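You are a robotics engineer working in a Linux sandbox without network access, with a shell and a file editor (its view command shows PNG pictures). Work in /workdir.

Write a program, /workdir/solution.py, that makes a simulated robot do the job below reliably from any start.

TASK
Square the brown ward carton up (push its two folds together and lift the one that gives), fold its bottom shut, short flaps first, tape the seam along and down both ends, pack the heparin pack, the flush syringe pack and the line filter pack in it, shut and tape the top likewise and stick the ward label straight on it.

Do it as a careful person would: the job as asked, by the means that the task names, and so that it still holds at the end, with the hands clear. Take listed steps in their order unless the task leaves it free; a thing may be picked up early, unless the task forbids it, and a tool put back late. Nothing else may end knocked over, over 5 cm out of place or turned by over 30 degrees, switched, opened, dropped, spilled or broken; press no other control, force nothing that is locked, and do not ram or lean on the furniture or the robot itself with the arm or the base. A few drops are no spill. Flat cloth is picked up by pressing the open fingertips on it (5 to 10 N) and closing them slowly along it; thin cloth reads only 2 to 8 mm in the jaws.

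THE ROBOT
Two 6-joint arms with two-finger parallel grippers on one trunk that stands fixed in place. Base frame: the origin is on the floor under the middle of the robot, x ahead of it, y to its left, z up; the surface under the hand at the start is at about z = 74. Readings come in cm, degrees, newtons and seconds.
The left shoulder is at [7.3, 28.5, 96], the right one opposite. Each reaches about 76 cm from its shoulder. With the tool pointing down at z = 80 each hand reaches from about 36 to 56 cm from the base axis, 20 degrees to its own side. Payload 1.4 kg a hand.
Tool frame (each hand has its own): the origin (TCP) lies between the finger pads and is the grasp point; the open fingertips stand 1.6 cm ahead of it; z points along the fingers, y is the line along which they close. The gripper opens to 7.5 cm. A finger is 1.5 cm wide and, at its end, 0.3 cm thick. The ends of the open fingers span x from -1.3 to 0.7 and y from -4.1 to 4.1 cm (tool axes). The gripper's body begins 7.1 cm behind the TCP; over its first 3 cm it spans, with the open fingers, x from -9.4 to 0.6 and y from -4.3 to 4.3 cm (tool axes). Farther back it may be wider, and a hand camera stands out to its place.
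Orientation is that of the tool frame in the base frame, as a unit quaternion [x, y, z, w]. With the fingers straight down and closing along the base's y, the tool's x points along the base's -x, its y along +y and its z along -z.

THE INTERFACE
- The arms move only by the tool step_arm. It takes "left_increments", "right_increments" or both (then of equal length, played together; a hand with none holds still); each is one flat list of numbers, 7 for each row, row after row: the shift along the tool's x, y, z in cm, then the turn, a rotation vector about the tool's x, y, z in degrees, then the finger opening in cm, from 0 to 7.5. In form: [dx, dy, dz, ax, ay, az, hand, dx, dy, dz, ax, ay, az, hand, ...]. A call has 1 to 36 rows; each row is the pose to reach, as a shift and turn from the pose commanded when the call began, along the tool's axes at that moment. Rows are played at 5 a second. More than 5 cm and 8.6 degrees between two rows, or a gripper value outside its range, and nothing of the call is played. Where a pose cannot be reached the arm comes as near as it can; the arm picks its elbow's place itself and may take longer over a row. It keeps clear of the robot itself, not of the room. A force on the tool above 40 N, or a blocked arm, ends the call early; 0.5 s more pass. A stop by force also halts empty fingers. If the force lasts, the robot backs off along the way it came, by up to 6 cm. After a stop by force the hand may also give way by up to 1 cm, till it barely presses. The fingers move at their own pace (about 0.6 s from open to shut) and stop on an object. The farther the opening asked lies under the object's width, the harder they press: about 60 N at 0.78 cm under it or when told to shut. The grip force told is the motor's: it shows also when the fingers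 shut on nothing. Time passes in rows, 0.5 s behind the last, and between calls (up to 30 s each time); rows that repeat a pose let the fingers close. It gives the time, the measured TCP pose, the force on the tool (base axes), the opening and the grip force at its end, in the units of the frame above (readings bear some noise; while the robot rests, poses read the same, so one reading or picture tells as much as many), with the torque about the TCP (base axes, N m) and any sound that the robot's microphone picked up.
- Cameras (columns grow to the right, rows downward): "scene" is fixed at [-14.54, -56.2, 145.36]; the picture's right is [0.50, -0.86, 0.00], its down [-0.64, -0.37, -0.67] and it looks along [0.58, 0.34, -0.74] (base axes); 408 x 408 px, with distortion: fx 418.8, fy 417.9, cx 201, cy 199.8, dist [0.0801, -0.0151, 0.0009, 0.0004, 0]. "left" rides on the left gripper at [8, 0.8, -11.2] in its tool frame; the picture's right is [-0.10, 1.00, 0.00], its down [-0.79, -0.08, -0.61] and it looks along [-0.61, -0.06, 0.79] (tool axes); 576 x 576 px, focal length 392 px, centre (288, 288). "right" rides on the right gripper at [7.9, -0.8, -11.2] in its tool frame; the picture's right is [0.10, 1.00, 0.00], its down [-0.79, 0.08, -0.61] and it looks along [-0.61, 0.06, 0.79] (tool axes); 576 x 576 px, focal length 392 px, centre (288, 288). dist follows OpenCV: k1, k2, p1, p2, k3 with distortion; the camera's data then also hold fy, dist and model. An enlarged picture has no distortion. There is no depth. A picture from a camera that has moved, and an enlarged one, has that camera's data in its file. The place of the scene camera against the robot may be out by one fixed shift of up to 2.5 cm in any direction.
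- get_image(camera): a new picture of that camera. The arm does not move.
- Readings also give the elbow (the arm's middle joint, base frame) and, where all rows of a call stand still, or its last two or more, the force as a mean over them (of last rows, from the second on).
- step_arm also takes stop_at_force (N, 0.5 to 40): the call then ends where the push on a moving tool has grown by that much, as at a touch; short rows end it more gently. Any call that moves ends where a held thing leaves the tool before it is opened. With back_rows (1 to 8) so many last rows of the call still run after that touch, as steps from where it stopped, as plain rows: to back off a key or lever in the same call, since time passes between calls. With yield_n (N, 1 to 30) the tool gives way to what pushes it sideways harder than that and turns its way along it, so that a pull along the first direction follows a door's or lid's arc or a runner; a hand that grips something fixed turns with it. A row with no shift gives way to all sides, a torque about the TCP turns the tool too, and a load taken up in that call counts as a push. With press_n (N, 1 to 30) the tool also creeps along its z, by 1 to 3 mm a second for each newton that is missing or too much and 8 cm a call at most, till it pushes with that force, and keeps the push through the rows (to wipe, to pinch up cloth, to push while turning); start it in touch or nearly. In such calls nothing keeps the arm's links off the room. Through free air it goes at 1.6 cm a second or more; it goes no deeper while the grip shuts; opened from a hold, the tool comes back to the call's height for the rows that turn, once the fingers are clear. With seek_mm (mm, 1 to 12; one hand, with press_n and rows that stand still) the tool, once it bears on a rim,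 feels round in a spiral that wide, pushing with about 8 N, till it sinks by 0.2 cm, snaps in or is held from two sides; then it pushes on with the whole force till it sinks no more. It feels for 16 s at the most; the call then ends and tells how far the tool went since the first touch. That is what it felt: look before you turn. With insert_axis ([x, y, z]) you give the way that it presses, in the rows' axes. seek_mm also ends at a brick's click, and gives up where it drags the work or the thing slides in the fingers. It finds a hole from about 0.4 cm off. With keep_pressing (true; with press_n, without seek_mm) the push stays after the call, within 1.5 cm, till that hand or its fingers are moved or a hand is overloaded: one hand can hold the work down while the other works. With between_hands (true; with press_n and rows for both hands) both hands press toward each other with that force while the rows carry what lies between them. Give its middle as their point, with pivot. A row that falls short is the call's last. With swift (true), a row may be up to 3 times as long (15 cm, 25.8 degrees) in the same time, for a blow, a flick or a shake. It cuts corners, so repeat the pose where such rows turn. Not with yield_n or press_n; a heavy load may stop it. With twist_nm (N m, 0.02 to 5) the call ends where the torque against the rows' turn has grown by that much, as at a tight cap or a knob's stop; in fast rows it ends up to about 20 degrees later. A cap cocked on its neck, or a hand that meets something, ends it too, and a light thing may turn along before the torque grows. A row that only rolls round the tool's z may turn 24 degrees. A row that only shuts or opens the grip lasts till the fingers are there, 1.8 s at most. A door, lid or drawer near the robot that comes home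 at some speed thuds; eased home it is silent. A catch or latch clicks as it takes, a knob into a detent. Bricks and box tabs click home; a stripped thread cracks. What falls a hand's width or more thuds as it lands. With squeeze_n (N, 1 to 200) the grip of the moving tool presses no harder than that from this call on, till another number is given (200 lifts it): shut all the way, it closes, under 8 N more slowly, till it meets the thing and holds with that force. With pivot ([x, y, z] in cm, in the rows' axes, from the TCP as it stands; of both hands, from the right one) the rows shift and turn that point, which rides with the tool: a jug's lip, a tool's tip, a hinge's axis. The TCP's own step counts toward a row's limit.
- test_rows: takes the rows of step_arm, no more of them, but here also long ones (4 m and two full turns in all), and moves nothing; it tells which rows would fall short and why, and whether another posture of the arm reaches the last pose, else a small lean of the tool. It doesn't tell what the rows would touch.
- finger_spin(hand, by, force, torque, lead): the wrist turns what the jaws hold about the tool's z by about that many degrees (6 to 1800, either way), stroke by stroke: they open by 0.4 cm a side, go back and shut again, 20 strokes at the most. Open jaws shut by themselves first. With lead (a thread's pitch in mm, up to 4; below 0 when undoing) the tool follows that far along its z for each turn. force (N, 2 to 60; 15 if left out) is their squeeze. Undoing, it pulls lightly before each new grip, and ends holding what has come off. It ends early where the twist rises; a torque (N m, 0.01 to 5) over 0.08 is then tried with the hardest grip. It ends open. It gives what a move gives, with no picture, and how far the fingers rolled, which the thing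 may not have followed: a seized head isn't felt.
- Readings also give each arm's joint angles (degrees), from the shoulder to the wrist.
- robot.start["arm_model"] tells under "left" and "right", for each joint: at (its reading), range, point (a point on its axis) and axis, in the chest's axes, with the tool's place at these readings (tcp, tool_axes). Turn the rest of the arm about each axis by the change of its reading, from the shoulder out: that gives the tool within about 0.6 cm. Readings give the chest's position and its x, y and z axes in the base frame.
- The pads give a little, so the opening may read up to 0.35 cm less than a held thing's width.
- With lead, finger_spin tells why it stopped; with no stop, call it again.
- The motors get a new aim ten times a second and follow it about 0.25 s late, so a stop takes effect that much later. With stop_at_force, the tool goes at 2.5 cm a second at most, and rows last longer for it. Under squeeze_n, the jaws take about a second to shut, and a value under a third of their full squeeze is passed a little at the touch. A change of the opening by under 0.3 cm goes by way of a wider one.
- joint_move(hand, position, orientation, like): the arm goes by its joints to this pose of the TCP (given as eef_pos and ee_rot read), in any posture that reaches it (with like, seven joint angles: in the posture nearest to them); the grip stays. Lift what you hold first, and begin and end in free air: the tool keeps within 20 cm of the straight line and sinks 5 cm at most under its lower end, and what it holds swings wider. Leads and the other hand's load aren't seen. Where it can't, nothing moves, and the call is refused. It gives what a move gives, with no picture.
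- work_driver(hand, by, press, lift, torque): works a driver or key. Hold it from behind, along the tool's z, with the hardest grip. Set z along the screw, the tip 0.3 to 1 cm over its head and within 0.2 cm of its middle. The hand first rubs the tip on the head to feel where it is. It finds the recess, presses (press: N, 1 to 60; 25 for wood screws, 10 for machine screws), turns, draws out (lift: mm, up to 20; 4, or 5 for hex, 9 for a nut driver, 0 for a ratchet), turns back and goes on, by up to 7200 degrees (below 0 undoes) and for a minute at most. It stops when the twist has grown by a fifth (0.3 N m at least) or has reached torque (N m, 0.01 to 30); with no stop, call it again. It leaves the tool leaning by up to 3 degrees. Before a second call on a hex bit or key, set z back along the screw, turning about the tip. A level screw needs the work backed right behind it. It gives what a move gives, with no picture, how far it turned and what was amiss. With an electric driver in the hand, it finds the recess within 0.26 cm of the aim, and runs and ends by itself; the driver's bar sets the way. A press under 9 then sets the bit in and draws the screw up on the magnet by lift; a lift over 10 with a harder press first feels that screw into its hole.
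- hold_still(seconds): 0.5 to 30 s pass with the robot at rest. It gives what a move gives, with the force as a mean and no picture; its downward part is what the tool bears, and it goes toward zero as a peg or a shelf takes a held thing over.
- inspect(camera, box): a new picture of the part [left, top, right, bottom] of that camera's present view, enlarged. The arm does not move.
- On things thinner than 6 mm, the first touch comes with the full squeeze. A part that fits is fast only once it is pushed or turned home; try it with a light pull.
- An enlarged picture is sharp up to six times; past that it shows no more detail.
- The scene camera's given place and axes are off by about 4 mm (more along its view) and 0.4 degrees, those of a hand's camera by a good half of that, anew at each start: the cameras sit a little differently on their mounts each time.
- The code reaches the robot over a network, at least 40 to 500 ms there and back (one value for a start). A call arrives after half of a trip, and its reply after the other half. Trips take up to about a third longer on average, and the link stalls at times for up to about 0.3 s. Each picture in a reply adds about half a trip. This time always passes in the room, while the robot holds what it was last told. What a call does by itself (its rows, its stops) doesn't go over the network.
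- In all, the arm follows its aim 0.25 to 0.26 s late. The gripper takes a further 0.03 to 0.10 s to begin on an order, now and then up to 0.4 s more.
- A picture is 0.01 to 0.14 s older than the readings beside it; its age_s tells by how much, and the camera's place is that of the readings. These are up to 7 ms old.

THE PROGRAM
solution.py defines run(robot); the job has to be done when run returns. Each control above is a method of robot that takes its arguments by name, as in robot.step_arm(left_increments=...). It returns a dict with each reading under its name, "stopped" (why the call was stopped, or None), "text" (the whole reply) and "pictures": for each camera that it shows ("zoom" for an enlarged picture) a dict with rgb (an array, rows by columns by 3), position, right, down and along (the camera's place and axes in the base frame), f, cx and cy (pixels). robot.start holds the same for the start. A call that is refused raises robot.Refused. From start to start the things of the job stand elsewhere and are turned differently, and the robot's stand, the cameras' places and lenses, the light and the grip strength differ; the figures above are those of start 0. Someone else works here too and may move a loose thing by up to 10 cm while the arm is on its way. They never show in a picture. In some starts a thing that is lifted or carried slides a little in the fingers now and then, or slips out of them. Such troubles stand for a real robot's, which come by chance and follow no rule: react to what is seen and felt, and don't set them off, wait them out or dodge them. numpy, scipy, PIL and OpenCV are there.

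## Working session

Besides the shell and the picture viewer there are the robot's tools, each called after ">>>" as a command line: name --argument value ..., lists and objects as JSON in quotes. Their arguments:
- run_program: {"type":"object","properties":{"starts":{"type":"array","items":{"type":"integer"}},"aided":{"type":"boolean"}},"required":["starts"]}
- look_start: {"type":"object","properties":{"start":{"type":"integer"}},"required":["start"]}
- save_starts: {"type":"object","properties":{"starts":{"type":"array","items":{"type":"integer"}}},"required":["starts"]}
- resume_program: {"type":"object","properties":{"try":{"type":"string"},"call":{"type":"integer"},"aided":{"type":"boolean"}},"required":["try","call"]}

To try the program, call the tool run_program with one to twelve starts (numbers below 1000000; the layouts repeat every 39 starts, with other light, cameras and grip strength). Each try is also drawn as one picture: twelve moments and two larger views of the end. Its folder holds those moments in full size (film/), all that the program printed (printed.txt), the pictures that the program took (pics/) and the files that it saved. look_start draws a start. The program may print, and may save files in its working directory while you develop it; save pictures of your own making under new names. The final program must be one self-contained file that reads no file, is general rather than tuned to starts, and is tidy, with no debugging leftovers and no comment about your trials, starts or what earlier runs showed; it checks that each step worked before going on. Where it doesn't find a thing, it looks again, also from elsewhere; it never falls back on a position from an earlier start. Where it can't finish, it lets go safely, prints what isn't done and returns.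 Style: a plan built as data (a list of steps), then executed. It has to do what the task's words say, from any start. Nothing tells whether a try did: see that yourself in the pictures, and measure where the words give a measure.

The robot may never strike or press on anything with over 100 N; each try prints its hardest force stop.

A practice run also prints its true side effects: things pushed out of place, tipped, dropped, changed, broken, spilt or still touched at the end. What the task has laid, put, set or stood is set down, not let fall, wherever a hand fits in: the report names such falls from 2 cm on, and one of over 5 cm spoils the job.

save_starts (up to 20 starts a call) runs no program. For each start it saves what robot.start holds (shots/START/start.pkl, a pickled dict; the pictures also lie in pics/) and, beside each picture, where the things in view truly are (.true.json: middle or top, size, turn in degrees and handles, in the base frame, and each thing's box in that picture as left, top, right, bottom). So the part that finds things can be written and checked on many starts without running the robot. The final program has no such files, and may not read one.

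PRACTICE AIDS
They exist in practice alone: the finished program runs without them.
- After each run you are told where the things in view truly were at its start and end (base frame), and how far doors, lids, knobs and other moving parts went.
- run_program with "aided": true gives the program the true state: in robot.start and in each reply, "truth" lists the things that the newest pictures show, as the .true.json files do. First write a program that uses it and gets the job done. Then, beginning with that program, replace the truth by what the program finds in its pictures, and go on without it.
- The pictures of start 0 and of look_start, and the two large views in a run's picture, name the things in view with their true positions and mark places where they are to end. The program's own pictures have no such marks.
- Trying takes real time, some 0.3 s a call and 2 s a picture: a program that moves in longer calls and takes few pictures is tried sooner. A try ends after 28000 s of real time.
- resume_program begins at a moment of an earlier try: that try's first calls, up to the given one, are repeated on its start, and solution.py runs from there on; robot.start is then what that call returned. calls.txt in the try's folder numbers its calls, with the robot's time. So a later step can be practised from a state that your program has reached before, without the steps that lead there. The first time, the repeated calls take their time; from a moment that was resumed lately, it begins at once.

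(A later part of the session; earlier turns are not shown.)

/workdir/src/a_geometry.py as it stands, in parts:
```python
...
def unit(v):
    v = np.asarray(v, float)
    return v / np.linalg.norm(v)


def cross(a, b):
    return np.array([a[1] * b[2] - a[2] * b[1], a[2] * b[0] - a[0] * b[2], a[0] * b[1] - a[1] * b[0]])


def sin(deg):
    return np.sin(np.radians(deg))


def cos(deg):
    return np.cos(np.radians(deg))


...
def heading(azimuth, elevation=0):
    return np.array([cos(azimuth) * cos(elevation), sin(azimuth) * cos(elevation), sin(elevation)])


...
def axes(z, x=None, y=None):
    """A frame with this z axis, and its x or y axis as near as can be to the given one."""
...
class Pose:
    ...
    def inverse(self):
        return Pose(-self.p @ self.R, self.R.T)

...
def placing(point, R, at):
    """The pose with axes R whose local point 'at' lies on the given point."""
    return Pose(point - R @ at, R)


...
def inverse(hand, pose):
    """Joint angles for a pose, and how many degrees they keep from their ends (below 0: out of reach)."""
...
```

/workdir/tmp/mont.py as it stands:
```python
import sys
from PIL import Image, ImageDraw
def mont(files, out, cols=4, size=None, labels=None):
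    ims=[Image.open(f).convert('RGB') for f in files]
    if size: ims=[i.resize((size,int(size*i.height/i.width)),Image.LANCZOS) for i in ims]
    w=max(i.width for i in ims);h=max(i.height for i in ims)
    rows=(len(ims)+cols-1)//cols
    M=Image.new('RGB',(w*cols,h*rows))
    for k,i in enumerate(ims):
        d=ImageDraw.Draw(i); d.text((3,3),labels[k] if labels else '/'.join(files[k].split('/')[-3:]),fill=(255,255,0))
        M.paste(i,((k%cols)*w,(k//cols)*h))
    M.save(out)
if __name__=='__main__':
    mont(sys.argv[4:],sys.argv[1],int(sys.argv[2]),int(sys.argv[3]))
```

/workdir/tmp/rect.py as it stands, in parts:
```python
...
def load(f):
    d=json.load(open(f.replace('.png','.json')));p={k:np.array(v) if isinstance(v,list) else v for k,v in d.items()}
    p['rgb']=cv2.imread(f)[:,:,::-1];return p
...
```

>>> resume_program --try "022_start22" --call 22 --aided true

```text
start 22: the program ran to its end; ended at 62 s after 22 calls; force stops 0; side effects: wc box back bottom is still touched; picture: runs/023_start22/film.png
truly, at the start (base frame, cm): brown ward carton middle [51.3, -27.7, 74.2], turned -133.0 degrees; heparin pack middle [60.4, -4.8, 76.1], turned -135.0 degrees; brown ward carton inside top [47.9, -24.5, 81.8], turned -133.0 degrees; flush syringe pack middle [67.6, -9.9, 75.8], turned -116.0 degrees; line filter pack middle [73.7, -28.7, 76.0], turned 63.0 degrees; ward label middle [79.2, -13.8, 81.5], turned -128.0 degrees; brown ward carton back bottom flap middle [34.4, -32.4, 75.1], turned to 0.0 degrees (shut 90.0, open 0.0); brown ward carton back wall middle [41.1, -38.7, 75.1], turned to 178.0 degrees (shut 90.0, open 0.0); brown ward carton front bottom flap middle [44.6, -21.5, 74.2], turned to 0.0 degrees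 (shut 90.0, open 0.0); brown ward carton left bottom flap middle [47.3, -19.2, 74.8], turned to 0.0 degrees (shut 90.0, open 0.0); red tape gun middle [26.2, -54.9, 76.9], turned -41.0 degrees; brown ward carton back top flap middle [47.7, -44.9, 75.1], turned to 0.0 degrees (shut 90.0, open 0.0); brown ward carton left wall middle [53.7, -25.2, 74.8], turned to 2.0 degrees (shut 90.0, open 0.0); brown ward carton front top flap middle [58.0, -34.0, 74.2], turned to 0.0 degrees (shut 90.0, open 0.0); brown ward carton left top flap middle [60.1, -31.1, 74.8], turned to 0.0 degrees (shut 90.0, open 0.0)
truly, at the end (base frame, cm): brown ward carton middle [52.8, -28.8, 75.9], turned -135.0 degrees; heparin pack middle [60.4, -4.8, 76.1], turned -135.0 degrees; brown ward carton inside top [49.3, -26.4, 83.9], turned -135.0 degrees; flush syringe pack middle [67.6, -9.9, 75.8], turned -116.0 degrees; line filter pack middle [73.7, -28.7, 76.0], turned 63.0 degrees; ward label middle [79.2, -13.8, 81.5], turned -128.0 degrees; brown ward carton back bottom flap middle [35.7, -33.1, 77.4], turned to -7.7 degrees (shut 90.0, open 0.0); brown ward carton front bottom flap middle [46.4, -22.3, 76.5], turned to 0.0 degrees (shut 90.0, open 0.0); brown ward carton left wall middle [55.3, -26.4, 77.5], turned to 5.9 degrees (shut 90.0, open 0.0); brown ward carton left bottom flap middle [49.1, -20.3, 78.0], turned to 0.0 degrees (shut 90.0, open 0.0); brown ward carton right bottom flap middle [33.5, -35.6, 75.4], turned to 0.0 degrees (shut 90.0, open 0.0); brown ward carton left top flap middle [61.5, -32.6, 76.9], turned to -0.5 degrees (shut 90.0, open 0.0); brown ward carton back wall middle [42.2, -39.4, 76.3], turned to 174.1 degrees (shut 90.0, open 0.0); brown ward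 carton right wall middle [39.7, -41.8, 74.8], turned to 5.9 degrees (shut 90.0, open 0.0); brown ward carton front top flap middle [59.2, -35.3, 75.4], turned to 1.1 degrees (shut 90.0, open 0.0); brown ward carton back top flap middle [48.6, -45.9, 75.8], turned to -0.7 degrees (shut 90.0, open 0.0)
truly, parts that move: brown ward carton back bottom flap turns from 90 (shut) to 0 (open) degrees: 0 at the start, -11.8 to 0 on the way, -7.7 at the end; brown ward carton back wall turns from 90 (shut) to 0 (open) degrees: 178 at the start, 148.2 to 178 on the way, 174.1 at the end; brown ward carton front bottom flap turns from 90 (shut) to 0 (open) degrees: 0 at the start, 0 to 0 on the way, 0 at the end; brown ward carton left bottom flap turns from 90 (shut) to 0 (open) degrees: 0 at the start, 0 to 0 on the way, 0 at the end; brown ward carton back top flap turns from 90 (shut) to 0 (open) degrees: 0 at the start, -0.7 to 0 on the way, -0.7 at the end; brown ward carton left wall turns from 90 (shut) to 0 (open) degrees: 2 at the start, 2 to 31.8 on the way, 5.9 at the end; brown ward carton front top flap turns from 90 (shut) to 0 (open) degrees: 0 at the start, 0 to 1.5 on the way, 1.1 at the end; brown ward carton left top flap turns from 90 (shut) to 0 (open) degrees: 0 at the start, -0.5 to 0 on the way, -0.5 at the end
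(array([ 11.9 ,  54.41,  78.1 ,  20.45, 100.35,  13.7 ]), np.float64(63.37431292909986))
#4 [ 0.  -0.1 13.3] bbf=-1 lw=2 rw=2
#7 8 [ 1.8 -1.9 -3. ] [-1.6 -0.4 13.8] [-0.55, 0.36, 0.03] bbf=-6 lw=3 rw=3
#9 15 [ 2.1 -4.  -4.1] [-2.3  0.9 15.3] [-0.56, 0.4, -0.14] [52.0, -28.6, 74.2] -133.0 0 bbf=-8 lw=8 rw=8
#11 25 [ 1.4 -3.6 -4.7] [-2.7  1.7 16. ] [-0.54, 0.4, 0.01] [52.0, -28.4, 74.2] -134.0 0 bbf=-11 lw=14 rw=14
#13 35 [ 0.6 -2.1 -4.2] [-5.   0.7 15.4] [-0.49, 0.41, 0.01] [51.9, -28.2, 74.2] -135.0 0 bbf=-12 lw=21 rw=21
#15 45 [-2.1 -1.1 -2.1] [1.8 2.1 5.2] [-0.44, 0.3, 0.09] [51.9, -28.3, 74.3] -136.0 1 bbf=-10 ftf=1 lw=32 rw=32
#18 right off [53.2, -26.2, 77.5] -138.0 13 bbf=-4 ftf=2 lw=15 rw=15
#20 10s [53.2, -26.1, 77.6] -138.0 13 bbf=-4 ftf=2 lw=15 rw=15
#22 lowered [52.8, -28.8, 75.9] -135.0 7 bbf=-8 btf=-1 ftf=1 lw=6 rw=6
```

```bash
cd /workdir; cat > tmp/gunreach.py <<'E'
exec(open('src/a_geometry.py').read())
ROLLER=np.array([14.15,-5,0])
def grip(kind,tilt):
    z=unit(-Z*cos(tilt)+X*sin(tilt))
    return Pose([-7.5 if kind=='nat' else -4.5,-1.75,0],axes(z,x=-X if kind=='nat' else X))
def path(c,a,top):
    d=heading(a); out=[]   # d travel direction
    for s,z,psi in ((-12.5,-6,-92),(-12.5,0,-92),(0,1.2,-75),(12.5,0,-50),(12.5,-6,-40),(12.5,-6,-75)):
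        x=-d*cos(psi)+Z*sin(psi); y=d*sin(psi)+Z*cos(psi)
        out.append(placing(np.array([*c,top])+d*s+Z*z,np.column_stack([x,y,cross(x,y)]),ROLLER))
    return out
for kind,tilt in (('nat',0),('nat',20),('nat',35),('nat',50),('rev',0),('rev',25),('rev',45)):
    G=grip(kind,tilt); print(kind,tilt)
    for c in ((32,-12),(40,-5),(40,-20),(48,-12),(48,-28),(56,-20)):
        r=[]
        for a in range(-180,180,15):
            m=min(inverse('right',P@G)[1] for top in (92,85) for P in path(c,a,top))
            if m>0: r.append(f'{a}:{m:.0f}')
        print('  ',c,' '.join(r))
E
python3 tmp/gunreach.py
```

```text
nat 0
   (32, -12) 
   (40, -5) 
   (40, -20) 
   (48, -12) 
   (48, -28) 
   (56, -20) 
nat 20
   (32, -12) 
   (40, -5) 
   (40, -20) 
   (48, -12) 
   (48, -28) 
   (56, -20) 
nat 35
   (32, -12) 
   (40, -5) 
   (40, -20) 
   (48, -12) 
   (48, -28) 
   (56, -20) 
nat 50
   (32, -12) 
   (40, -5) 
   (40, -20) 
   (48, -12) 
   (48, -28) 
   (56, -20) 
rev 0
   (32, -12) 120:9 135:1
   (40, -5) 90:7 105:14 120:21 135:10
   (40, -20) 90:6 105:12 120:1
   (48, -12) 75:8 90:20 105:22 120:15 135:3
   (48, -28) 45:1 60:8 75:16 90:18 105:7
   (56, -20) 75:16 90:25 105:23 120:11
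rev 25
   (32, -12) 105:14 120:15 135:19 150:20 165:10
   (40, -5) 120:21 135:29 150:33 165:3
   (40, -20) 90:15 105:19 120:24 135:22 150:4
   (48, -12) 105:23 120:31 135:35
   (48, -28) 75:8 90:23 105:31 120:28
   (56, -20) 105:33 120:15
rev 45
   (32, -12) 135:12 150:14
   (40, -5) 135:23
   (40, -20) 120:23 135:7
   (48, -12) 120:10
   (48, -28) 105:15
   (56, -20) 
```

```bash
cd /workdir; ls; ls src dev tmp | head -100; cat src/a_geometry.py
```

```text
__pycache__
dev
pics
runs
shots
solution.py
src
start0
tmp
dev:
base.py
build.sh
dry.py
e1.py
e2.py
e3.py
e4.py
e5.py
e6.py
e7.py
e8.py
e9.py
kin.py
kin0.py
lab.py
mk.sh

src:
a_geometry.py
b_driver.py

tmp:
draw.py
gunreach.py
last.sh
lay.pkl
lay.py
m.png
m2.png
m3.png
mont.py
p.sh
rect.py
self.py
import cv2
import numpy as np
from scipy import ndimage
from scipy.optimize import least_squares

# ---------------------------------------------------------------- geometry (cm, degrees, newtons)

X, Y, Z = np.eye(3)
ZERO = np.zeros(3)
TABLE = 74.0


def unit(v):
    v = np.asarray(v, float)
    return v / np.linalg.norm(v)


def cross(a, b):
    return np.array([a[1] * b[2] - a[2] * b[1], a[2] * b[0] - a[0] * b[2], a[0] * b[1] - a[1] * b[0]])


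def sin(deg):
    return np.sin(np.radians(deg))


def cos(deg):
    return np.cos(np.radians(deg))


def wrap(deg, period=360):
    return (deg + period / 2) % period - period / 2


def bearing(v):
    return np.degrees(np.arctan2(v[1], v[0]))


def heading(azimuth, elevation=0):
    return np.array([cos(azimuth) * cos(elevation), sin(azimuth) * cos(elevation), sin(elevation)])


def turn(vector):
    """Rotation matrix of a rotation vector."""
    return cv2.Rodrigues(np.radians(np.asarray(vector, float)))[0]


def turn_vector(R):
    return np.degrees(cv2.Rodrigues(np.ascontiguousarray(R))[0].ravel())


def axes(z, x=None, y=None):
    """A frame with this z axis, and its x or y axis as near as can be to the given one."""
    z = unit(z)
    if x is None:
        x = cross(y, z)
    x = unit(x - z * np.dot(x, z))
    return np.column_stack([x, cross(z, x), z])


class Pose:
    def __init__(self, p=ZERO, R=np.eye(3)):
        self.p, self.R = np.array(p, float), np.array(R, float)

    def __matmul__(self, other):
        return Pose(self.at(other.p), self.R @ other.R)

    def __add__(self, shift):
        return Pose(self.p + shift, self.R)

    def at(self, *points):
        """Local points in the outer frame."""
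        return np.asarray(points[0] if len(points) == 1 else points, float) @ self.R.T + self.p

    def local(self, points):
        return (np.asarray(points, float) - self.p) @ self.R

    def inverse(self):
        return Pose(-self.p @ self.R, self.R.T)

    def turned(self, vector, about):
        R = turn(vector)
        return Pose(about + R @ (self.p - about), R @ self.R)

    def toward(self, other, share):
        return Pose(self.p + (other.p - self.p) * share, self.R @ turn(turn_vector(self.R.T @ other.R) * share))

    def gap(self, other):
        return np.linalg.norm(other.p - self.p), np.linalg.norm(turn_vector(self.R.T @ other.R))

    @property
    def yaw(self):
        return bearing(self.R[:, 0])


def level(x, y, z, yaw):
    return Pose([x, y, z], turn(Z * yaw))


def placing(point, R, at):
    """The pose with axes R whose local point 'at' lies on the given point."""
    return Pose(point - R @ at, R)


# ---------------------------------------------------------------- the arms

SIDE = {'left': 1, 'right': -1}
OTHER = {'left': 'right', 'right': 'left'}
LIMITS = np.array([[-148, 173], [-88, 118], [2, 175], [-88, 88], [2, 178], [-118, 118]], float)
STIFFNESS = np.array([400, 400, 300, 14, 14, 10.0])
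FLANGE = np.array([[0, 0, 1], [0, 1, 0], [-1, 0, 0]], float)
OPEN = 7.5
TIP = np.array([-0.3, 0, 1.6])


def shoulder(hand):
    return np.array([6, 30 * SIDE[hand], 96.0])


def forward(hand, q):
    """The tool's pose, and the places of shoulder, elbow and both wrist joints."""
    s = SIDE[hand]
    R = turn(Z * -s * q[0])
    joints = [shoulder(hand) + R @ [2, 0, 0]]
    for angle, link in ((q[1], [0, 0, 26.4]), (q[2] - 90, [24.5, 0, 6]), (q[3], [7.4, 0, 0])):
        R = R @ turn(Y * angle)
        joints.append(joints[-1] + R @ link)
    R = R @ turn(Z * s * (q[4] - 90)) @ turn(X * -s * q[5])
    return Pose(joints[-1] + R @ [16.63, 0, -4.4], R @ FLANGE), joints


def inverse(hand, pose):
    """Joint angles for a pose, and how many degrees they keep from their ends (below 0: out of reach)."""
    s, upper, fore = SIDE[hand], 26.4, 25.22
    w = pose.at(-4.4, 0, -16.63) - shoulder(hand)
    azimuth = bearing(w)
    R = turn(Z * -azimuth) @ pose.R @ FLANGE.T
    yaw = np.degrees(np.arcsin(np.clip(R[1, 0], -1, 1)))
    pitch = (bearing([R[0, 0], -R[2, 0]]) + 90) % 360 - 90
    R = turn(Z * -yaw) @ turn(Y * -pitch) @ R
    out, up = np.hypot(w[0], w[1]) - 2 - 7.4 * cos(pitch), w[2] + 7.4 * sin(pitch)
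    span = np.hypot(out, up)
    bend = np.degrees(np.arccos(np.clip((span ** 2 - upper ** 2 - fore ** 2) / (2 * upper * fore), -1, 1)))
    lean = bearing([up, out]) - bearing([upper + fore * cos(bend), fore * sin(bend)])
    q = np.array([-s * azimuth, lean, bend + 13.76, pitch - lean - bend + 76.24, 90 + s * yaw, -s * bearing(R[1:, 1])])
    return q, min((q - LIMITS[:, 0]).min(), (LIMITS[:, 1] - q).min(), 8 * (upper + fore - span))


def jacobian(hand, q):
    """Shift and turn of the tool for one degree of each joint."""
    here = forward(hand, q)[0]
    moved = [forward(hand, q + step)[0] for step in np.eye(6) * 0.05]
    return np.array([np.r_[m.p - here.p, turn_vector(m.R @ here.R.T)] for m in moved]).T / 0.05


def pushing(hand, pose, force, at=TIP):
    """The pose to command so that the soft arm, standing at 'pose', pushes with this force at a point of the tool."""
    q = inverse(hand, pose)[0]
    torque = jacobian(hand, q).T @ np.r_[np.asarray(force) * 0.573, cross(pose.R @ at, force) * 0.01]
    return forward(hand, q + np.degrees(torque / STIFFNESS))[0]


def hand_balls(opening):
    """Balls (x, y, z, radius) in the tool frame that fill fingers, gripper and camera."""
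    finger = [(-0.3, 0.15, 1.4, 0.2), (0.2, 0.3, 0, 0.4), (-1.2, 0.3, 0, 0.4), (0.1, 0.5, -2.7, 0.5), (-3, 0.6, -1.8, 0.6),
              (-5.2, 0.5, -3.2, 0.5), (-3, 1, -4, 1), (0, 0.6, -5.6, 0.6), (-8.8, 0.6, -6, 0.6), (-4.4, 1.1, -5.6, 1.2)]
    balls = [(x, s * (opening / 2 + y), z, r) for x, y, z, r in finger for s in (1, -1)]
    balls += [(x, y, -8.6, 1.6) for x in (-7.9, -4.4, -0.9) for y in (-2.8, 0, 2.8)]
    return np.array(balls + [(-4.4, 0, -12.5, 3.3), (2, 0, -11.8, 1.2), (5, 0, -11.8, 1.2), (8.6, 0, -12, 2.3)])


def arm_balls(hand, pose, opening):
    """Balls in the base frame that fill the hand and the arm from its elbow on."""
    balls = hand_balls(opening)
    _, elbow, pitch, yaw = forward(hand, inverse(hand, pose)[0])[1]
    links = [(*yaw, 3.9), (*pitch, 4)] + [(*(pitch + (elbow - pitch) * share), 3.5) for share in (0.25, 0.5, 0.75, 1)]
    return np.vstack([np.column_stack([pose.at(balls[:, :3]), balls[:, 3]]), links])


class Box:
    def __init__(self, pose, size):
        self.pose, self.size = pose, np.array(size, float)

    def distance(self, balls):
        beyond = np.abs(self.pose.local(balls[:, :3])) - self.size / 2
        return (np.linalg.norm(np.maximum(beyond, 0), axis=1) + np.minimum(beyond.max(axis=1), 0) - balls[:, 3]).min()


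TRUNK = {'crossbar': Box(Pose([4.25, 0, 81.7]), (26.5, 88, 8.5)),
         'mast': Box(Pose([-3, 0, 120]), (10, 10, 80)),
         'left base': Box(Pose([6, 30, 91]), (12, 12, 16)),
         'right base': Box(Pose([6, -30, 91]), (12, 12, 16))}
```

```bash
cd /workdir; cat src/b_driver.py; cat dev/lab.py; cat dev/mk.sh; cat dev/e8.py; cat dev/e9.py
```

```text
# ---------------------------------------------------------------- moving the arms

class Trouble(Exception):
    """A step did not go as planned."""


class Arms:
    """Plays paths of (pose, opening) on the robot and keeps track of what was commanded."""

    def __init__(self, robot):
        self.robot = robot
        self.reading = robot.start
        self.command = {hand: self.pose(hand) for hand in SIDE}
        self.opening = {hand: min(OPEN, self.width(hand) + 0.1) for hand in SIDE}

    def joints(self, hand):
        return np.delete(self.reading[hand + '_joint angles'], 2)

    def pose(self, hand):
        return Pose(self.reading[hand + '_eef_pos'], forward(hand, self.joints(hand))[0].R)

    def width(self, hand):
        return self.reading[hand + '_gripper_width']

    def force(self, hand):
        return np.array(self.reading.get(hand + '_mean force', self.reading[hand + '_ft_force']))

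    def call(self, name, **arguments):
        reply = getattr(self.robot, name)(**arguments)
        if 'left_eef_pos' in reply:
            self.reading = reply
        return reply

    def play(self, paths, **options):
        """Plays one path for each named hand, together. Returns True if it was stopped by a touch that was asked for."""
        count = max(map(len, paths.values()))
        for first in range(0, count, 36):
            rows, ends = {}, {}
            for hand, path in paths.items():
                part = (path + path[-1:] * count)[first:min(count, first + 36)]
                start = self.command[hand]
                rows[hand + '_increments'] = [round(float(number), 4) for pose, opening in part for number in
                                              (*start.local(pose.p), *turn_vector(start.R.T @ pose.R), opening)]
                ends[hand] = part[-1]
            reply = self.call('step_arm', **rows, **options)
            for hand, (pose, opening) in ends.items():
                self.command[hand], self.opening[hand] = pose, opening
            short = [line for line in reply['text'].splitlines() if 'out of reach' in line]
            if reply['stopped'] or short:
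                for hand in paths:
                    if reply['stopped'] or any(line.startswith(hand) for line in short):
                        self.command[hand] = self.pose(hand)
                if short or 'stop_at_force' not in options:
                    raise Trouble(reply['stopped'] or short[0])
                return True
        return False

    def line(self, hand, *goals, opening=None, speed=3.0, spin=7.0, rows=1):
        """A path of straight pieces from the commanded pose through the goals."""
        path, start = [], self.command[hand]
        opening = self.opening[hand] if opening is None else opening
        for goal in goals:
            length, angle = start.gap(goal)
            count = int(np.ceil(max(rows, length / speed, angle / spin)))
            path += [(start.toward(goal, (k + 1) / count), opening) for k in range(count)]
            start = goal
        return path

    def swing(self, hand, *goals, opening=None):
        """A path through the goals along which the joints turn evenly."""
        path, start = [], self.command[hand]
        opening = self.opening[hand] if opening is None else opening
        for goal in goals:
            q0, q1 = inverse(hand, start)[0], inverse(hand, goal)[0]
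            count = 1
            while True:
                poses = [start] + [forward(hand, q0 + (q1 - q0) * k / count)[0] for k in range(1, count)] + [goal]
                worst = max(max(a.gap(b)[0] / 4.2, a.gap(b)[1] / 7.8) for a, b in zip(poses, poses[1:]))
                if worst <= 1:
                    break
                if count > 150:
                    raise Trouble('no smooth way for the %s hand' % hand)
                count = int(np.ceil(count * worst))
            path += [(pose, opening) for pose in poses[1:]]
            start = goal
        return path

    def move(self, hand, *goals, opening=None, speed=3.0, spin=7.0, rows=1, **options):
        return self.play({hand: self.line(hand, *goals, opening=opening, speed=speed, spin=spin, rows=rows)}, **options)

    def grip(self, hand, opening, squeeze=200):
        self.play({hand: [(self.command[hand], opening)] * 4}, squeeze_n=squeeze)
        return self.width(hand)

    def settle(self, hand, goal, within=0.1, tries=3):
        """Takes out what the soft joints lag behind the goal."""
        for _ in range(tries):
            now = self.pose(hand)
            length, angle = now.gap(goal)
            if length < within and angle < 10 * within:
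                break
            self.move(hand, Pose(self.command[hand].p + goal.p - now.p, goal.R @ now.R.T @ self.command[hand].R))


# ---- laboratory helpers
import pickle
np.set_printoptions(precision=2, suppress=True, linewidth=170)
az = heading
KNOWN = ['t:', 'chest', 'stops so far', 'stopped in'] + [h + k for h in SIDE for k in ('_eef', '_ee_rot', '_ft_', '_gripper_w', '_finger_f', '_joint a', '_elbow', '_mean f', ' joints allow')]
class Lab(Arms):
    def __init__(self, robot):
        self.T = {}; self.n = 0; self.note(robot.start); Arms.__init__(self, robot); self.things = {}
    def note(self, r):
        self.fresh = []
        for t in r.get('truth') or []:
            k = t['name'].replace('brown ward carton ', ''); self.T[k] = t; self.fresh.append(k)
    def call(self, name, **kw):
        self.n += 1; r = Arms.call(self, name, **kw); self.note(r)
        if name not in ('get_image', 'inspect'):
            extra = [l[:150] for l in r['text'].split('\n') if not any(l.startswith(p) for p in KNOWN)]
            if extra: print('  !', self.n, extra)
        return r
    def pic(self, c): return self.call('get_image', camera=c)['pictures'][c]
    def zoom(self, c, box): return self.call('inspect', camera=c, box=[int(b) for b in box])['pictures']['zoom']
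    def state(self, *tag, only=''):
        T = self.T; c = T.get('brown ward carton', {}) if 'brown ward carton' in self.fresh else {}
        print(f'#{self.n}', *tag, *([c['centre'], c['yaw'], c['tilt']] if c else []), ' '.join(f"{''.join(w[0] for w in k.split())}={t['now']:.0f}" for k, t in sorted(T.items()) if 'now' in t and k in self.fresh and k != 'back wall' and (abs(t['now']) > .5)))
    def flat(self):
        t = self.T['inside']; u = az(t['yaw'] + 180); v = cross(Z, u); C = np.array(t['top']) - 4.7 * v; C[2] = 74
        return (lambda s, t, z=0: C + u * (11 - s) + v * t + Z * z), u, v
    def clear(self, h, pose, opening=OPEN, skip=()):
        B = arm_balls(h, pose, opening); W = dict(TRUNK)
        for k, t in self.T.items():
            if 'size' in t and 'centre' in t and 'carton' != k[-6:] and not any(s in k for s in skip): W[k] = Box(level(*t['centre'], t['yaw']), t['size'])
        d = {k: w.distance(B) for k, w in W.items()}; d['reach'] = inverse(h, pose)[1] / 5
        k = min(d, key=d.get); return round(d[k], 1), k
    def go(self, **goals):
        for h, g in goals.items():
            c = self.clear(h, g[0], g[1])
            if c[0] < .5: print('tight', h, c)
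        self.play({h: self.swing(h, g[0], opening=g[1]) for h, g in goals.items()})
def best(h, p, z, y):
    return max([axes(z, y=s * np.asarray(y)) for s in (1, -1)], key=lambda R: inverse(h, Pose(p, R))[1])
def run(robot):
    b = Lab(robot)
    try: trial(b)
    except Trouble as e: print('TROUBLE', b.n, str(e)[:200])
#!/bin/bash
cd /workdir; cat src/a_geometry.py src/b_driver.py dev/lab.py "$@" > solution.py; python3 -m py_compile solution.py
def trial(b):
    at,u,v=b.flat()
    d=az(-56); R=axes(az(-56,-20),x=az(-146)); s=-np.sign(R[2,1]); A=np.array([-.3,s*3.95,1.6])
    tip=lambda: b.pose('left').at(A)
    P=at(19.5,12.6)-d*1.5; G=lambda P: placing(P,R,A)
    print(b.clear('left',G(P)))
    b.go(left=(G(P+Z*12),7.5),right=(Pose([30,-45,96],axes(-Z,x=-X)),0))
    b.move('left',G(P+Z*1.2),speed=2)
    b.move('left',G(P-Z*.4),rows=5); z0=tip()[2]
    b.move('left',G(P+Z*1.5))
    P[2]=z0+.45; b.settle('left',G(P),.05)
    for k,x in enumerate((.7,1.3,1.9,2.6,3.2)):
        b.move('left',b.command['left']+(d*(x-(tip()-P)@d)-Z*(tip()[2]-P[2])*.5),rows=3)
    b.pic('left');b.pic('right');b.state(tip()-P,b.force('left'))
    for k in range(1,7):
        b.move('left',b.command['left']+R[:,1]*s*7.5/12*.96,opening=7.5*(1-k/6),rows=2,squeeze_n=20)
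    b.move('left',b.command['left'],rows=4);b.pic('left');b.state('pinched',b.width('left'))
    p0=b.command['left']
    for th in (8,15,25,40):
        b.move('left',p0+15*(u*(1-cos(th))+Z*(sin(th)-.035)),speed=1,rows=3); b.pic('left'); b.state(th,b.force('left'))
    b.pic('scene')
def trial(b):
    b.pic('right')
    at,u,v=b.flat(); b.opening['left']=0
    S=at(.6,0,.7); R=axes(-Z-v*.0+az(-10)*.55,x=az(175)); print(inverse('right',placing(S,R,TIP)))
    b.go(right=(placing(S+Z*12,R,TIP),0))
    b.move('right',placing(S+Z*1,R,TIP),speed=2)
    b.move('right',pushing('right',placing(S,R,TIP),-Z*7),rows=3); b.state(b.force('right'))
    p0=b.command['left']; b.move('left',p0,rows=3,squeeze_n=200)
    arc=lambda th: p0+15*(u*(1-cos(th))+Z*(sin(th)-.035))
    for th in (8,15,25,35,45):
        b.move('left',arc(th),speed=1,rows=3); b.pic('left'); b.state(th,b.force('left'),b.force('right'),b.reading['left_ft_torque'])
    b.pic('scene')
    b.move('right',b.command['right']+(Z*10+u*2)); b.pic('scene'); b.state('right off')
    b.call('hold_still',seconds=10); b.pic('scene'); b.state('10s')
    b.move('left',arc(15),speed=1); b.pic('scene'); b.state('lowered')
```

View /workdir/start0/pics/000_scene.png

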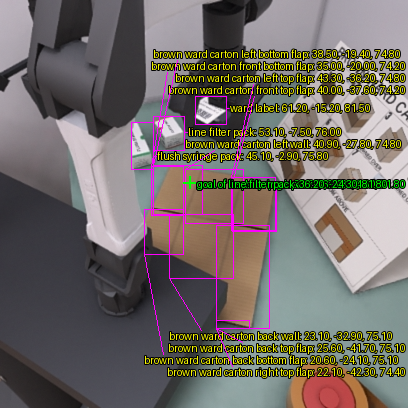

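```bash
cd /workdir; ls runs | tail -5; ls runs/023_start22; python3 - <<'E'
import json
t=json.load(open('shots/22/pics/000_scene.true.json'))
print(json.dumps(t)[:5000])
E
cat dev/dry.py; cat tmp/last.sh tmp/p.sh; nproc; free -g
```

```text
019_start22
020_start22
021_start22
022_start22
023_start22
calls.txt
film
film.png
pics
printed.txt
solution.py
{"time_s": 0.0, "things": [{"name": "brown ward carton", "centre": [51.3, -27.7, 74.2], "size": [22.0, 10.6, 0.4], "yaw": -133.0, "tilt": 0, "foot_top_z": [74.0, 74.3]}, {"name": "heparin pack", "centre": [60.4, -4.8, 76.1], "size": [10.0, 5.2, 4.2], "yaw": -135.0, "tilt": 0, "foot_top_z": [74.0, 78.2], "box": [128, 147, 146, 173]}, {"name": "brown ward carton inside", "top": [47.9, -24.5, 81.8], "size": [20.8, 13.8], "yaw": -133.0}, {"name": "flush syringe pack", "centre": [67.6, -9.9, 75.8], "size": [13.0, 4.6, 3.6], "yaw": -116.0, "tilt": 0, "foot_top_z": [74.0, 77.6]}, {"name": "line filter pack", "centre": [73.7, -28.7, 76.0], "size": [7.5, 5.0, 4.0], "yaw": 63.0, "tilt": 0, "foot_top_z": [74.0, 78.0], "box": [208, 141, 233, 167]}, {"name": "ward label", "centre": [79.2, -13.8, 81.5], "size": [7.6, 11.4, 0.0], "yaw": -128.0, "tilt": 0, "foot_top_z": [81.4, 81.6], "box": [167, 109, 205, 131]}, {"name": "brown ward carton back bottom flap", "centre": [34.4, -32.4, 75.1], "handles": [[29.8, -33.0, 75.1]], "moves": "turns", "axis": [-0.68, -0.73, 0.0], "pivot": [37.2, -35.0, 75.1], "now": 0.0, "shut_open": [90.0, 0.0], "box": [163, 220, 217, 284]}, {"name": "brown ward carton back wall", "centre": [41.1, -38.7, 75.1], "moves": "turns", "axis": [-0.73, 0.68, 0.0], "pivot": [33.6, -46.7, 74.9], "now": 178.0, "shut_open": [90.0, 0.0], "box": [185, 207, 248, 275]}, {"name": "brown ward carton front bottom flap", "centre": [44.6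, -21.5, 74.2], "handles": [[44.9, -16.8, 74.2]], "moves": "turns", "axis": [0.68, 0.73, 0.0], "pivot": [47.4, -24.1, 74.2], "now": 0.0, "shut_open": [90.0, 0.0], "box": [159, 219, 185, 246]}, {"name": "brown ward carton left bottom flap", "centre": [47.3, -19.2, 74.8], "handles": [[43.5, -18.9, 74.9]], "moves": "turns", "axis": [-0.68, -0.73, 0.03], "pivot": [50.1, -21.8, 74.8], "now": 0.0, "shut_open": [90.0, 0.0], "box": [155, 201, 186, 227]}, {"name": "red tape gun", "centre": [26.2, -54.9, 76.9], "size": [30.7, 12.5, 5.8], "yaw": -41.0, "tilt": 0, "foot_top_z": [74.0, 79.8], "handles": [[17.9, -50.2, 76.9]], "box": [208, 266, 309, 328]}, {"name": "brown ward carton back top flap", "centre": [47.7, -44.9, 75.1], "handles": [[49.9, -46.9, 75.1]], "moves": "turns", "axis": [0.68, 0.73, 0.0], "pivot": [44.9, -42.3, 75.1], "now": 0.0, "shut_open": [90.0, 0.0], "box": [216, 199, 270, 259]}, {"name": "brown ward carton left wall", "centre": [53.7, -25.2, 74.8], "moves": "turns", "axis": [-0.73, 0.68, 0.0], "pivot": [48.6, -30.6, 74.9], "now": 2.0, "shut_open": [90.0, 0.0], "box": [184, 176, 213, 218]}, {"name": "brown ward carton front top flap", "centre": [58.0, -34.0, 74.2], "handles": [[60.1, -36.0, 74.2]], "moves": "turns", "axis": [-0.68, -0.73, 0.0], "pivot": [55.2, -31.3, 74.2], "now": 0.0, "shut_open": [90.0, 0.0], "box": [214, 169, 234, 207]}, {"name": "brown ward carton left top flap", "centre": [60.1, -31.1, 74.8], "handles": [[62.3, -33.2, 74.8]], "moves": "turns", "axis": [0.68, 0.73, -0.03], "pivot": [57.3, -28.5, 74.8], "now": 0.0, "shut_open": [90.0, 0.0], "box": [194, 169, 234, 207]}]}
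"""kinematic dry run of solution.py: python3 dev/dry.py START"""
import sys,pickle,json,glob,io,contextlib
ns={}; exec(open('/workdir/solution.py').read(),ns); globals().update(ns)
class Fake:
    class Refused(Exception): pass
    def __init__(s,n):
        s.start=pickle.load(open(f'/workdir/shots/{n}/start.pkl','rb'))
        s.truth=[t for f in glob.glob(f'/workdir/shots/{n}/pics/*.true.json') for t in json.load(open(f))['things']]
        s.start['truth']=s.truth; s.n=0; s.msgs=[]
        s.P={h:forward(h,np.delete(s.start[h+'_joint angles'],2))[0] for h in SIDE}; s.g={h:7.5 for h in SIDE}
        s.W=dict(TRUNK); s.W['table']=Box(Pose([40,0,69]),(200,200,9))
        for t in s.truth:
            if 'size' in t and 'centre' in t and t['name']!='brown ward carton' and 'leaflet' not in t['name']: s.W[t['name']]=Box(level(*t['centre'],t['yaw']),t['size'])
    def reply(s):
        r={'text':'t: 0','stopped':None,'truth':s.truth,'pictures':dict(s.start['pictures'],zoom=s.start['pictures']['left'])}
        for h in SIDE: r.update({h+'_eef_pos':s.P[h].p,h+'_joint angles':np.insert(inverse(h,s.P[h])[0],2,0),h+'_gripper_width':s.g[h],h+'_ft_force':np.zeros(3),h+'_ft_torque':np.zeros(3)})
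        return r
    def step_arm(s,**k):
        s.n+=1; rows={h:np.reshape(k[h+'_increments'],(-1,7)) for h in SIDE if h+'_increments' in k}; P0=dict(s.P); worst={}
        for i in range(len(next(iter(rows.values())))):
            for h,r in rows.items():
                P=P0[h]@Pose(r[i,:3],turn(r[i,3:6])); d,a=P.gap(s.P[h]); s.P[h]=P; s.g[h]=r[i,6]
                c={'reach':inverse(h,P)[1]/5,'row':min(5-d,8.6-a)}
                B=arm_balls(h,P,r[i,6]); c.update({n:w.distance(B) for n,w in s.W.items()})
                O=arm_balls(OTHER[h],s.P[OTHER[h]],s.g[OTHER[h]])
                c['other arm']=(np.linalg.norm(B[:,None,:3]-O[None,:,:3],axis=2)-B[:,None,3]-O[None,:,3]).min()-1
                for n,v in c.items():
                    if v<min(0,worst.get((h,n),0)): worst[h,n]=v
        if worst: s.msgs.append(f'call {s.n}: '+', '.join(f'{h[0]} {n} {v:.1f}' for (h,n),v in worst.items()))
        return s.reply()
    def other(s,**k): s.n+=1; return s.reply()
    get_image=inspect=hold_still=other
f=Fake(int(sys.argv[1]))
with contextlib.redirect_stdout(io.StringIO() if len(sys.argv)<3 else sys.stdout): run(f)
print('\n'.join(f.msgs[:25]) or 'dry run clean',f.n,'calls')
#!/bin/bash
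# usage: last.sh cols size pattern...   montage of the newest run's pictures
cd /workdir; R=$(ls -d runs/* | sort -V | tail -1); c=$1; s=$2; shift 2; F=""
for p in "$@"; do F="$F $(ls $R/pics/$p.png 2>/dev/null | grep -v /000_)"; done
python3 tmp/mont.py tmp/m.png $c $s $F
#!/bin/bash
cd /workdir; R=$(ls -d runs/* | sort -V | tail -1); cut -c1-${W:-170} $R/printed.txt | sed 's/  */ /g'
2
               total        used        free      shared  buff/cache   available
Mem:               3           0           3           0           0           3
Swap:              0           0           0
```

```bash
cd /workdir; cat tmp/draw.py; cat tmp/gunreach.py; cat tmp/rect.py | head -40; ls runs
```

```text
import sys;sys.path.insert(0,'tmp')
from rect import *
def proj(p,P):
    d=np.asarray(P,float)-p['position'];z=d@p['along'];x=d@p['right']/z;y=d@p['down']/z
    if 'dist' in p:
        k1,k2,p1,p2,k3=p['dist'];r=x*x+y*y;f=1+k1*r+k2*r*r
        x,y=x*f+2*p1*x*y+p2*(r+2*x*x),y*f+p1*(r+2*y*y)+2*p2*x*y
    return np.stack([p['cx']+p['f']*x,p['cy']+p.get('fy',p['f'])*y],-1)
def box(im,p,lo,hi,s=1,col=(0,255,255)):
    import itertools
    C=np.array(list(itertools.product(*zip(lo,hi))),float)
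    for i in range(8):
        for j in range(i):
            if (C[i]!=C[j]).sum()==1:
                cv2.polylines(im,[(proj(p,np.linspace(C[i],C[j],20))*s).astype('i4')],False,col,1)
exec(open('src/a_geometry.py').read())
ROLLER=np.array([14.15,-5,0])
def grip(kind,tilt):
    z=unit(-Z*cos(tilt)+X*sin(tilt))
    return Pose([-7.5 if kind=='nat' else -4.5,-1.75,0],axes(z,x=-X if kind=='nat' else X))
def path(c,a,top):
    d=heading(a); out=[]   # d travel direction
    for s,z,psi in ((-12.5,-6,-92),(-12.5,0,-92),(0,1.2,-75),(12.5,0,-50),(12.5,-6,-40),(12.5,-6,-75)):
        x=-d*cos(psi)+Z*sin(psi); y=d*sin(psi)+Z*cos(psi)
        out.append(placing(np.array([*c,top])+d*s+Z*z,np.column_stack([x,y,cross(x,y)]),ROLLER))
    return out
for kind,tilt in (('nat',0),('nat',20),('nat',35),('nat',50),('rev',0),('rev',25),('rev',45)):
    G=grip(kind,tilt); print(kind,tilt)
    for c in ((32,-12),(40,-5),(40,-20),(48,-12),(48,-28),(56,-20)):
        r=[]
        for a in range(-180,180,15):
            m=min(inverse('right',P@G)[1] for top in (92,85) for P in path(c,a,top))
            if m>0: r.append(f'{a}:{m:.0f}')
        print('  ',c,' '.join(r))
import json,cv2,numpy as np
def load(f):
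    d=json.load(open(f.replace('.png','.json')));p={k:np.array(v) if isinstance(v,list) else v for k,v in d.items()}
    p['rgb']=cv2.imread(f)[:,:,::-1];return p
def rect(p,o,ex,ey,xr,yr,s=30,grid=2):
    xs=np.arange(xr[0],xr[1],1/s);ys=np.arange(yr[1],yr[0],-1/s)
    P=np.array(o)+xs[None,:,None]*np.array(ex)+ys[:,None,None]*np.array(ey)
    d=P-p['position'];z=d@p['along']
    u=p['cx']+p['f']*(d@p['right'])/z;v=p['cy']+p['f']*(d@p['down'])/z
    im=cv2.remap(np.ascontiguousarray(p['rgb'][:,:,::-1]),u.astype('f4'),v.astype('f4'),cv2.INTER_LINEAR)
    if grid:
      ov=im.copy()
      for x in range(int(np.ceil(xr[0]/grid))*grid,int(xr[1]),grid):
        c=int((x-xr[0])*s);cv2.line(ov,(c,0),(c,len(ys)),(255,255,0),1);cv2.putText(im,str(x),(c+2,12),0,.4,(0,255,255));cv2.putText(ov,str(x),(c+2,12),0,.4,(0,255,255))
      for y in range(int(np.ceil(yr[0]/grid))*grid,int(yr[1]),grid):
        c=int((yr[1]-y)*s);cv2.line(ov,(0,c),(len(xs),c),(255,255,0),1);cv2.putText(im,str(y),(2,c-2),0,.4,(0,255,255));cv2.putText(ov,str(y),(2,c-2),0,.4,(0,255,255))
      im=cv2.addWeighted(im,.7,ov,.3,0)
    return im
003_start17
004_start2
005_start2
006_start19
007_start19
008_start9
009_start9
010_start9
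011_start9
012_start17
013_start17
014_start17
015_start17
016_start9
017_start9
018_start22
019_start22
020_start22
021_start22
022_start22
023_start22
```

```bash
cd /workdir; cat tmp/mont.py; ls runs/006_start19/pics/*.png runs/007_start19/pics/*.png | head -40; python3 tmp/mont.py tmp/m.png 4 400 shots/{22,2,5,9,13,21,25,36}/pics/000_scene.png
```

```text
import sys
from PIL import Image, ImageDraw
def mont(files, out, cols=4, size=None, labels=None):
    ims=[Image.open(f).convert('RGB') for f in files]
    if size: ims=[i.resize((size,int(size*i.height/i.width)),Image.LANCZOS) for i in ims]
    w=max(i.width for i in ims);h=max(i.height for i in ims)
    rows=(len(ims)+cols-1)//cols
    M=Image.new('RGB',(w*cols,h*rows))
    for k,i in enumerate(ims):
        d=ImageDraw.Draw(i); d.text((3,3),labels[k] if labels else '/'.join(files[k].split('/')[-3:]),fill=(255,255,0))
        M.paste(i,((k%cols)*w,(k//cols)*h))
    M.save(out)
if __name__=='__main__':
    mont(sys.argv[4:],sys.argv[1],int(sys.argv[2]),int(sys.argv[3]))
runs/006_start19/pics/000_left.png
runs/006_start19/pics/000_right.png
runs/006_start19/pics/000_scene.png
runs/006_start19/pics/004_zoom.png
runs/006_start19/pics/006_zoom.png
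runs/006_start19/pics/009_zoom.png
runs/006_start19/pics/011_zoom.png
runs/006_start19/pics/014_zoom.png
runs/006_start19/pics/016_zoom.png
runs/007_start19/pics/000_left.png
runs/007_start19/pics/000_right.png
runs/007_start19/pics/000_scene.png
runs/007_start19/pics/003_scene.png
runs/007_start19/pics/012_left.png
runs/007_start19/pics/013_right.png
runs/007_start19/pics/019_left.png
runs/007_start19/pics/020_right.png
runs/007_start19/pics/032_scene.png
runs/007_start19/pics/039_scene.png
```

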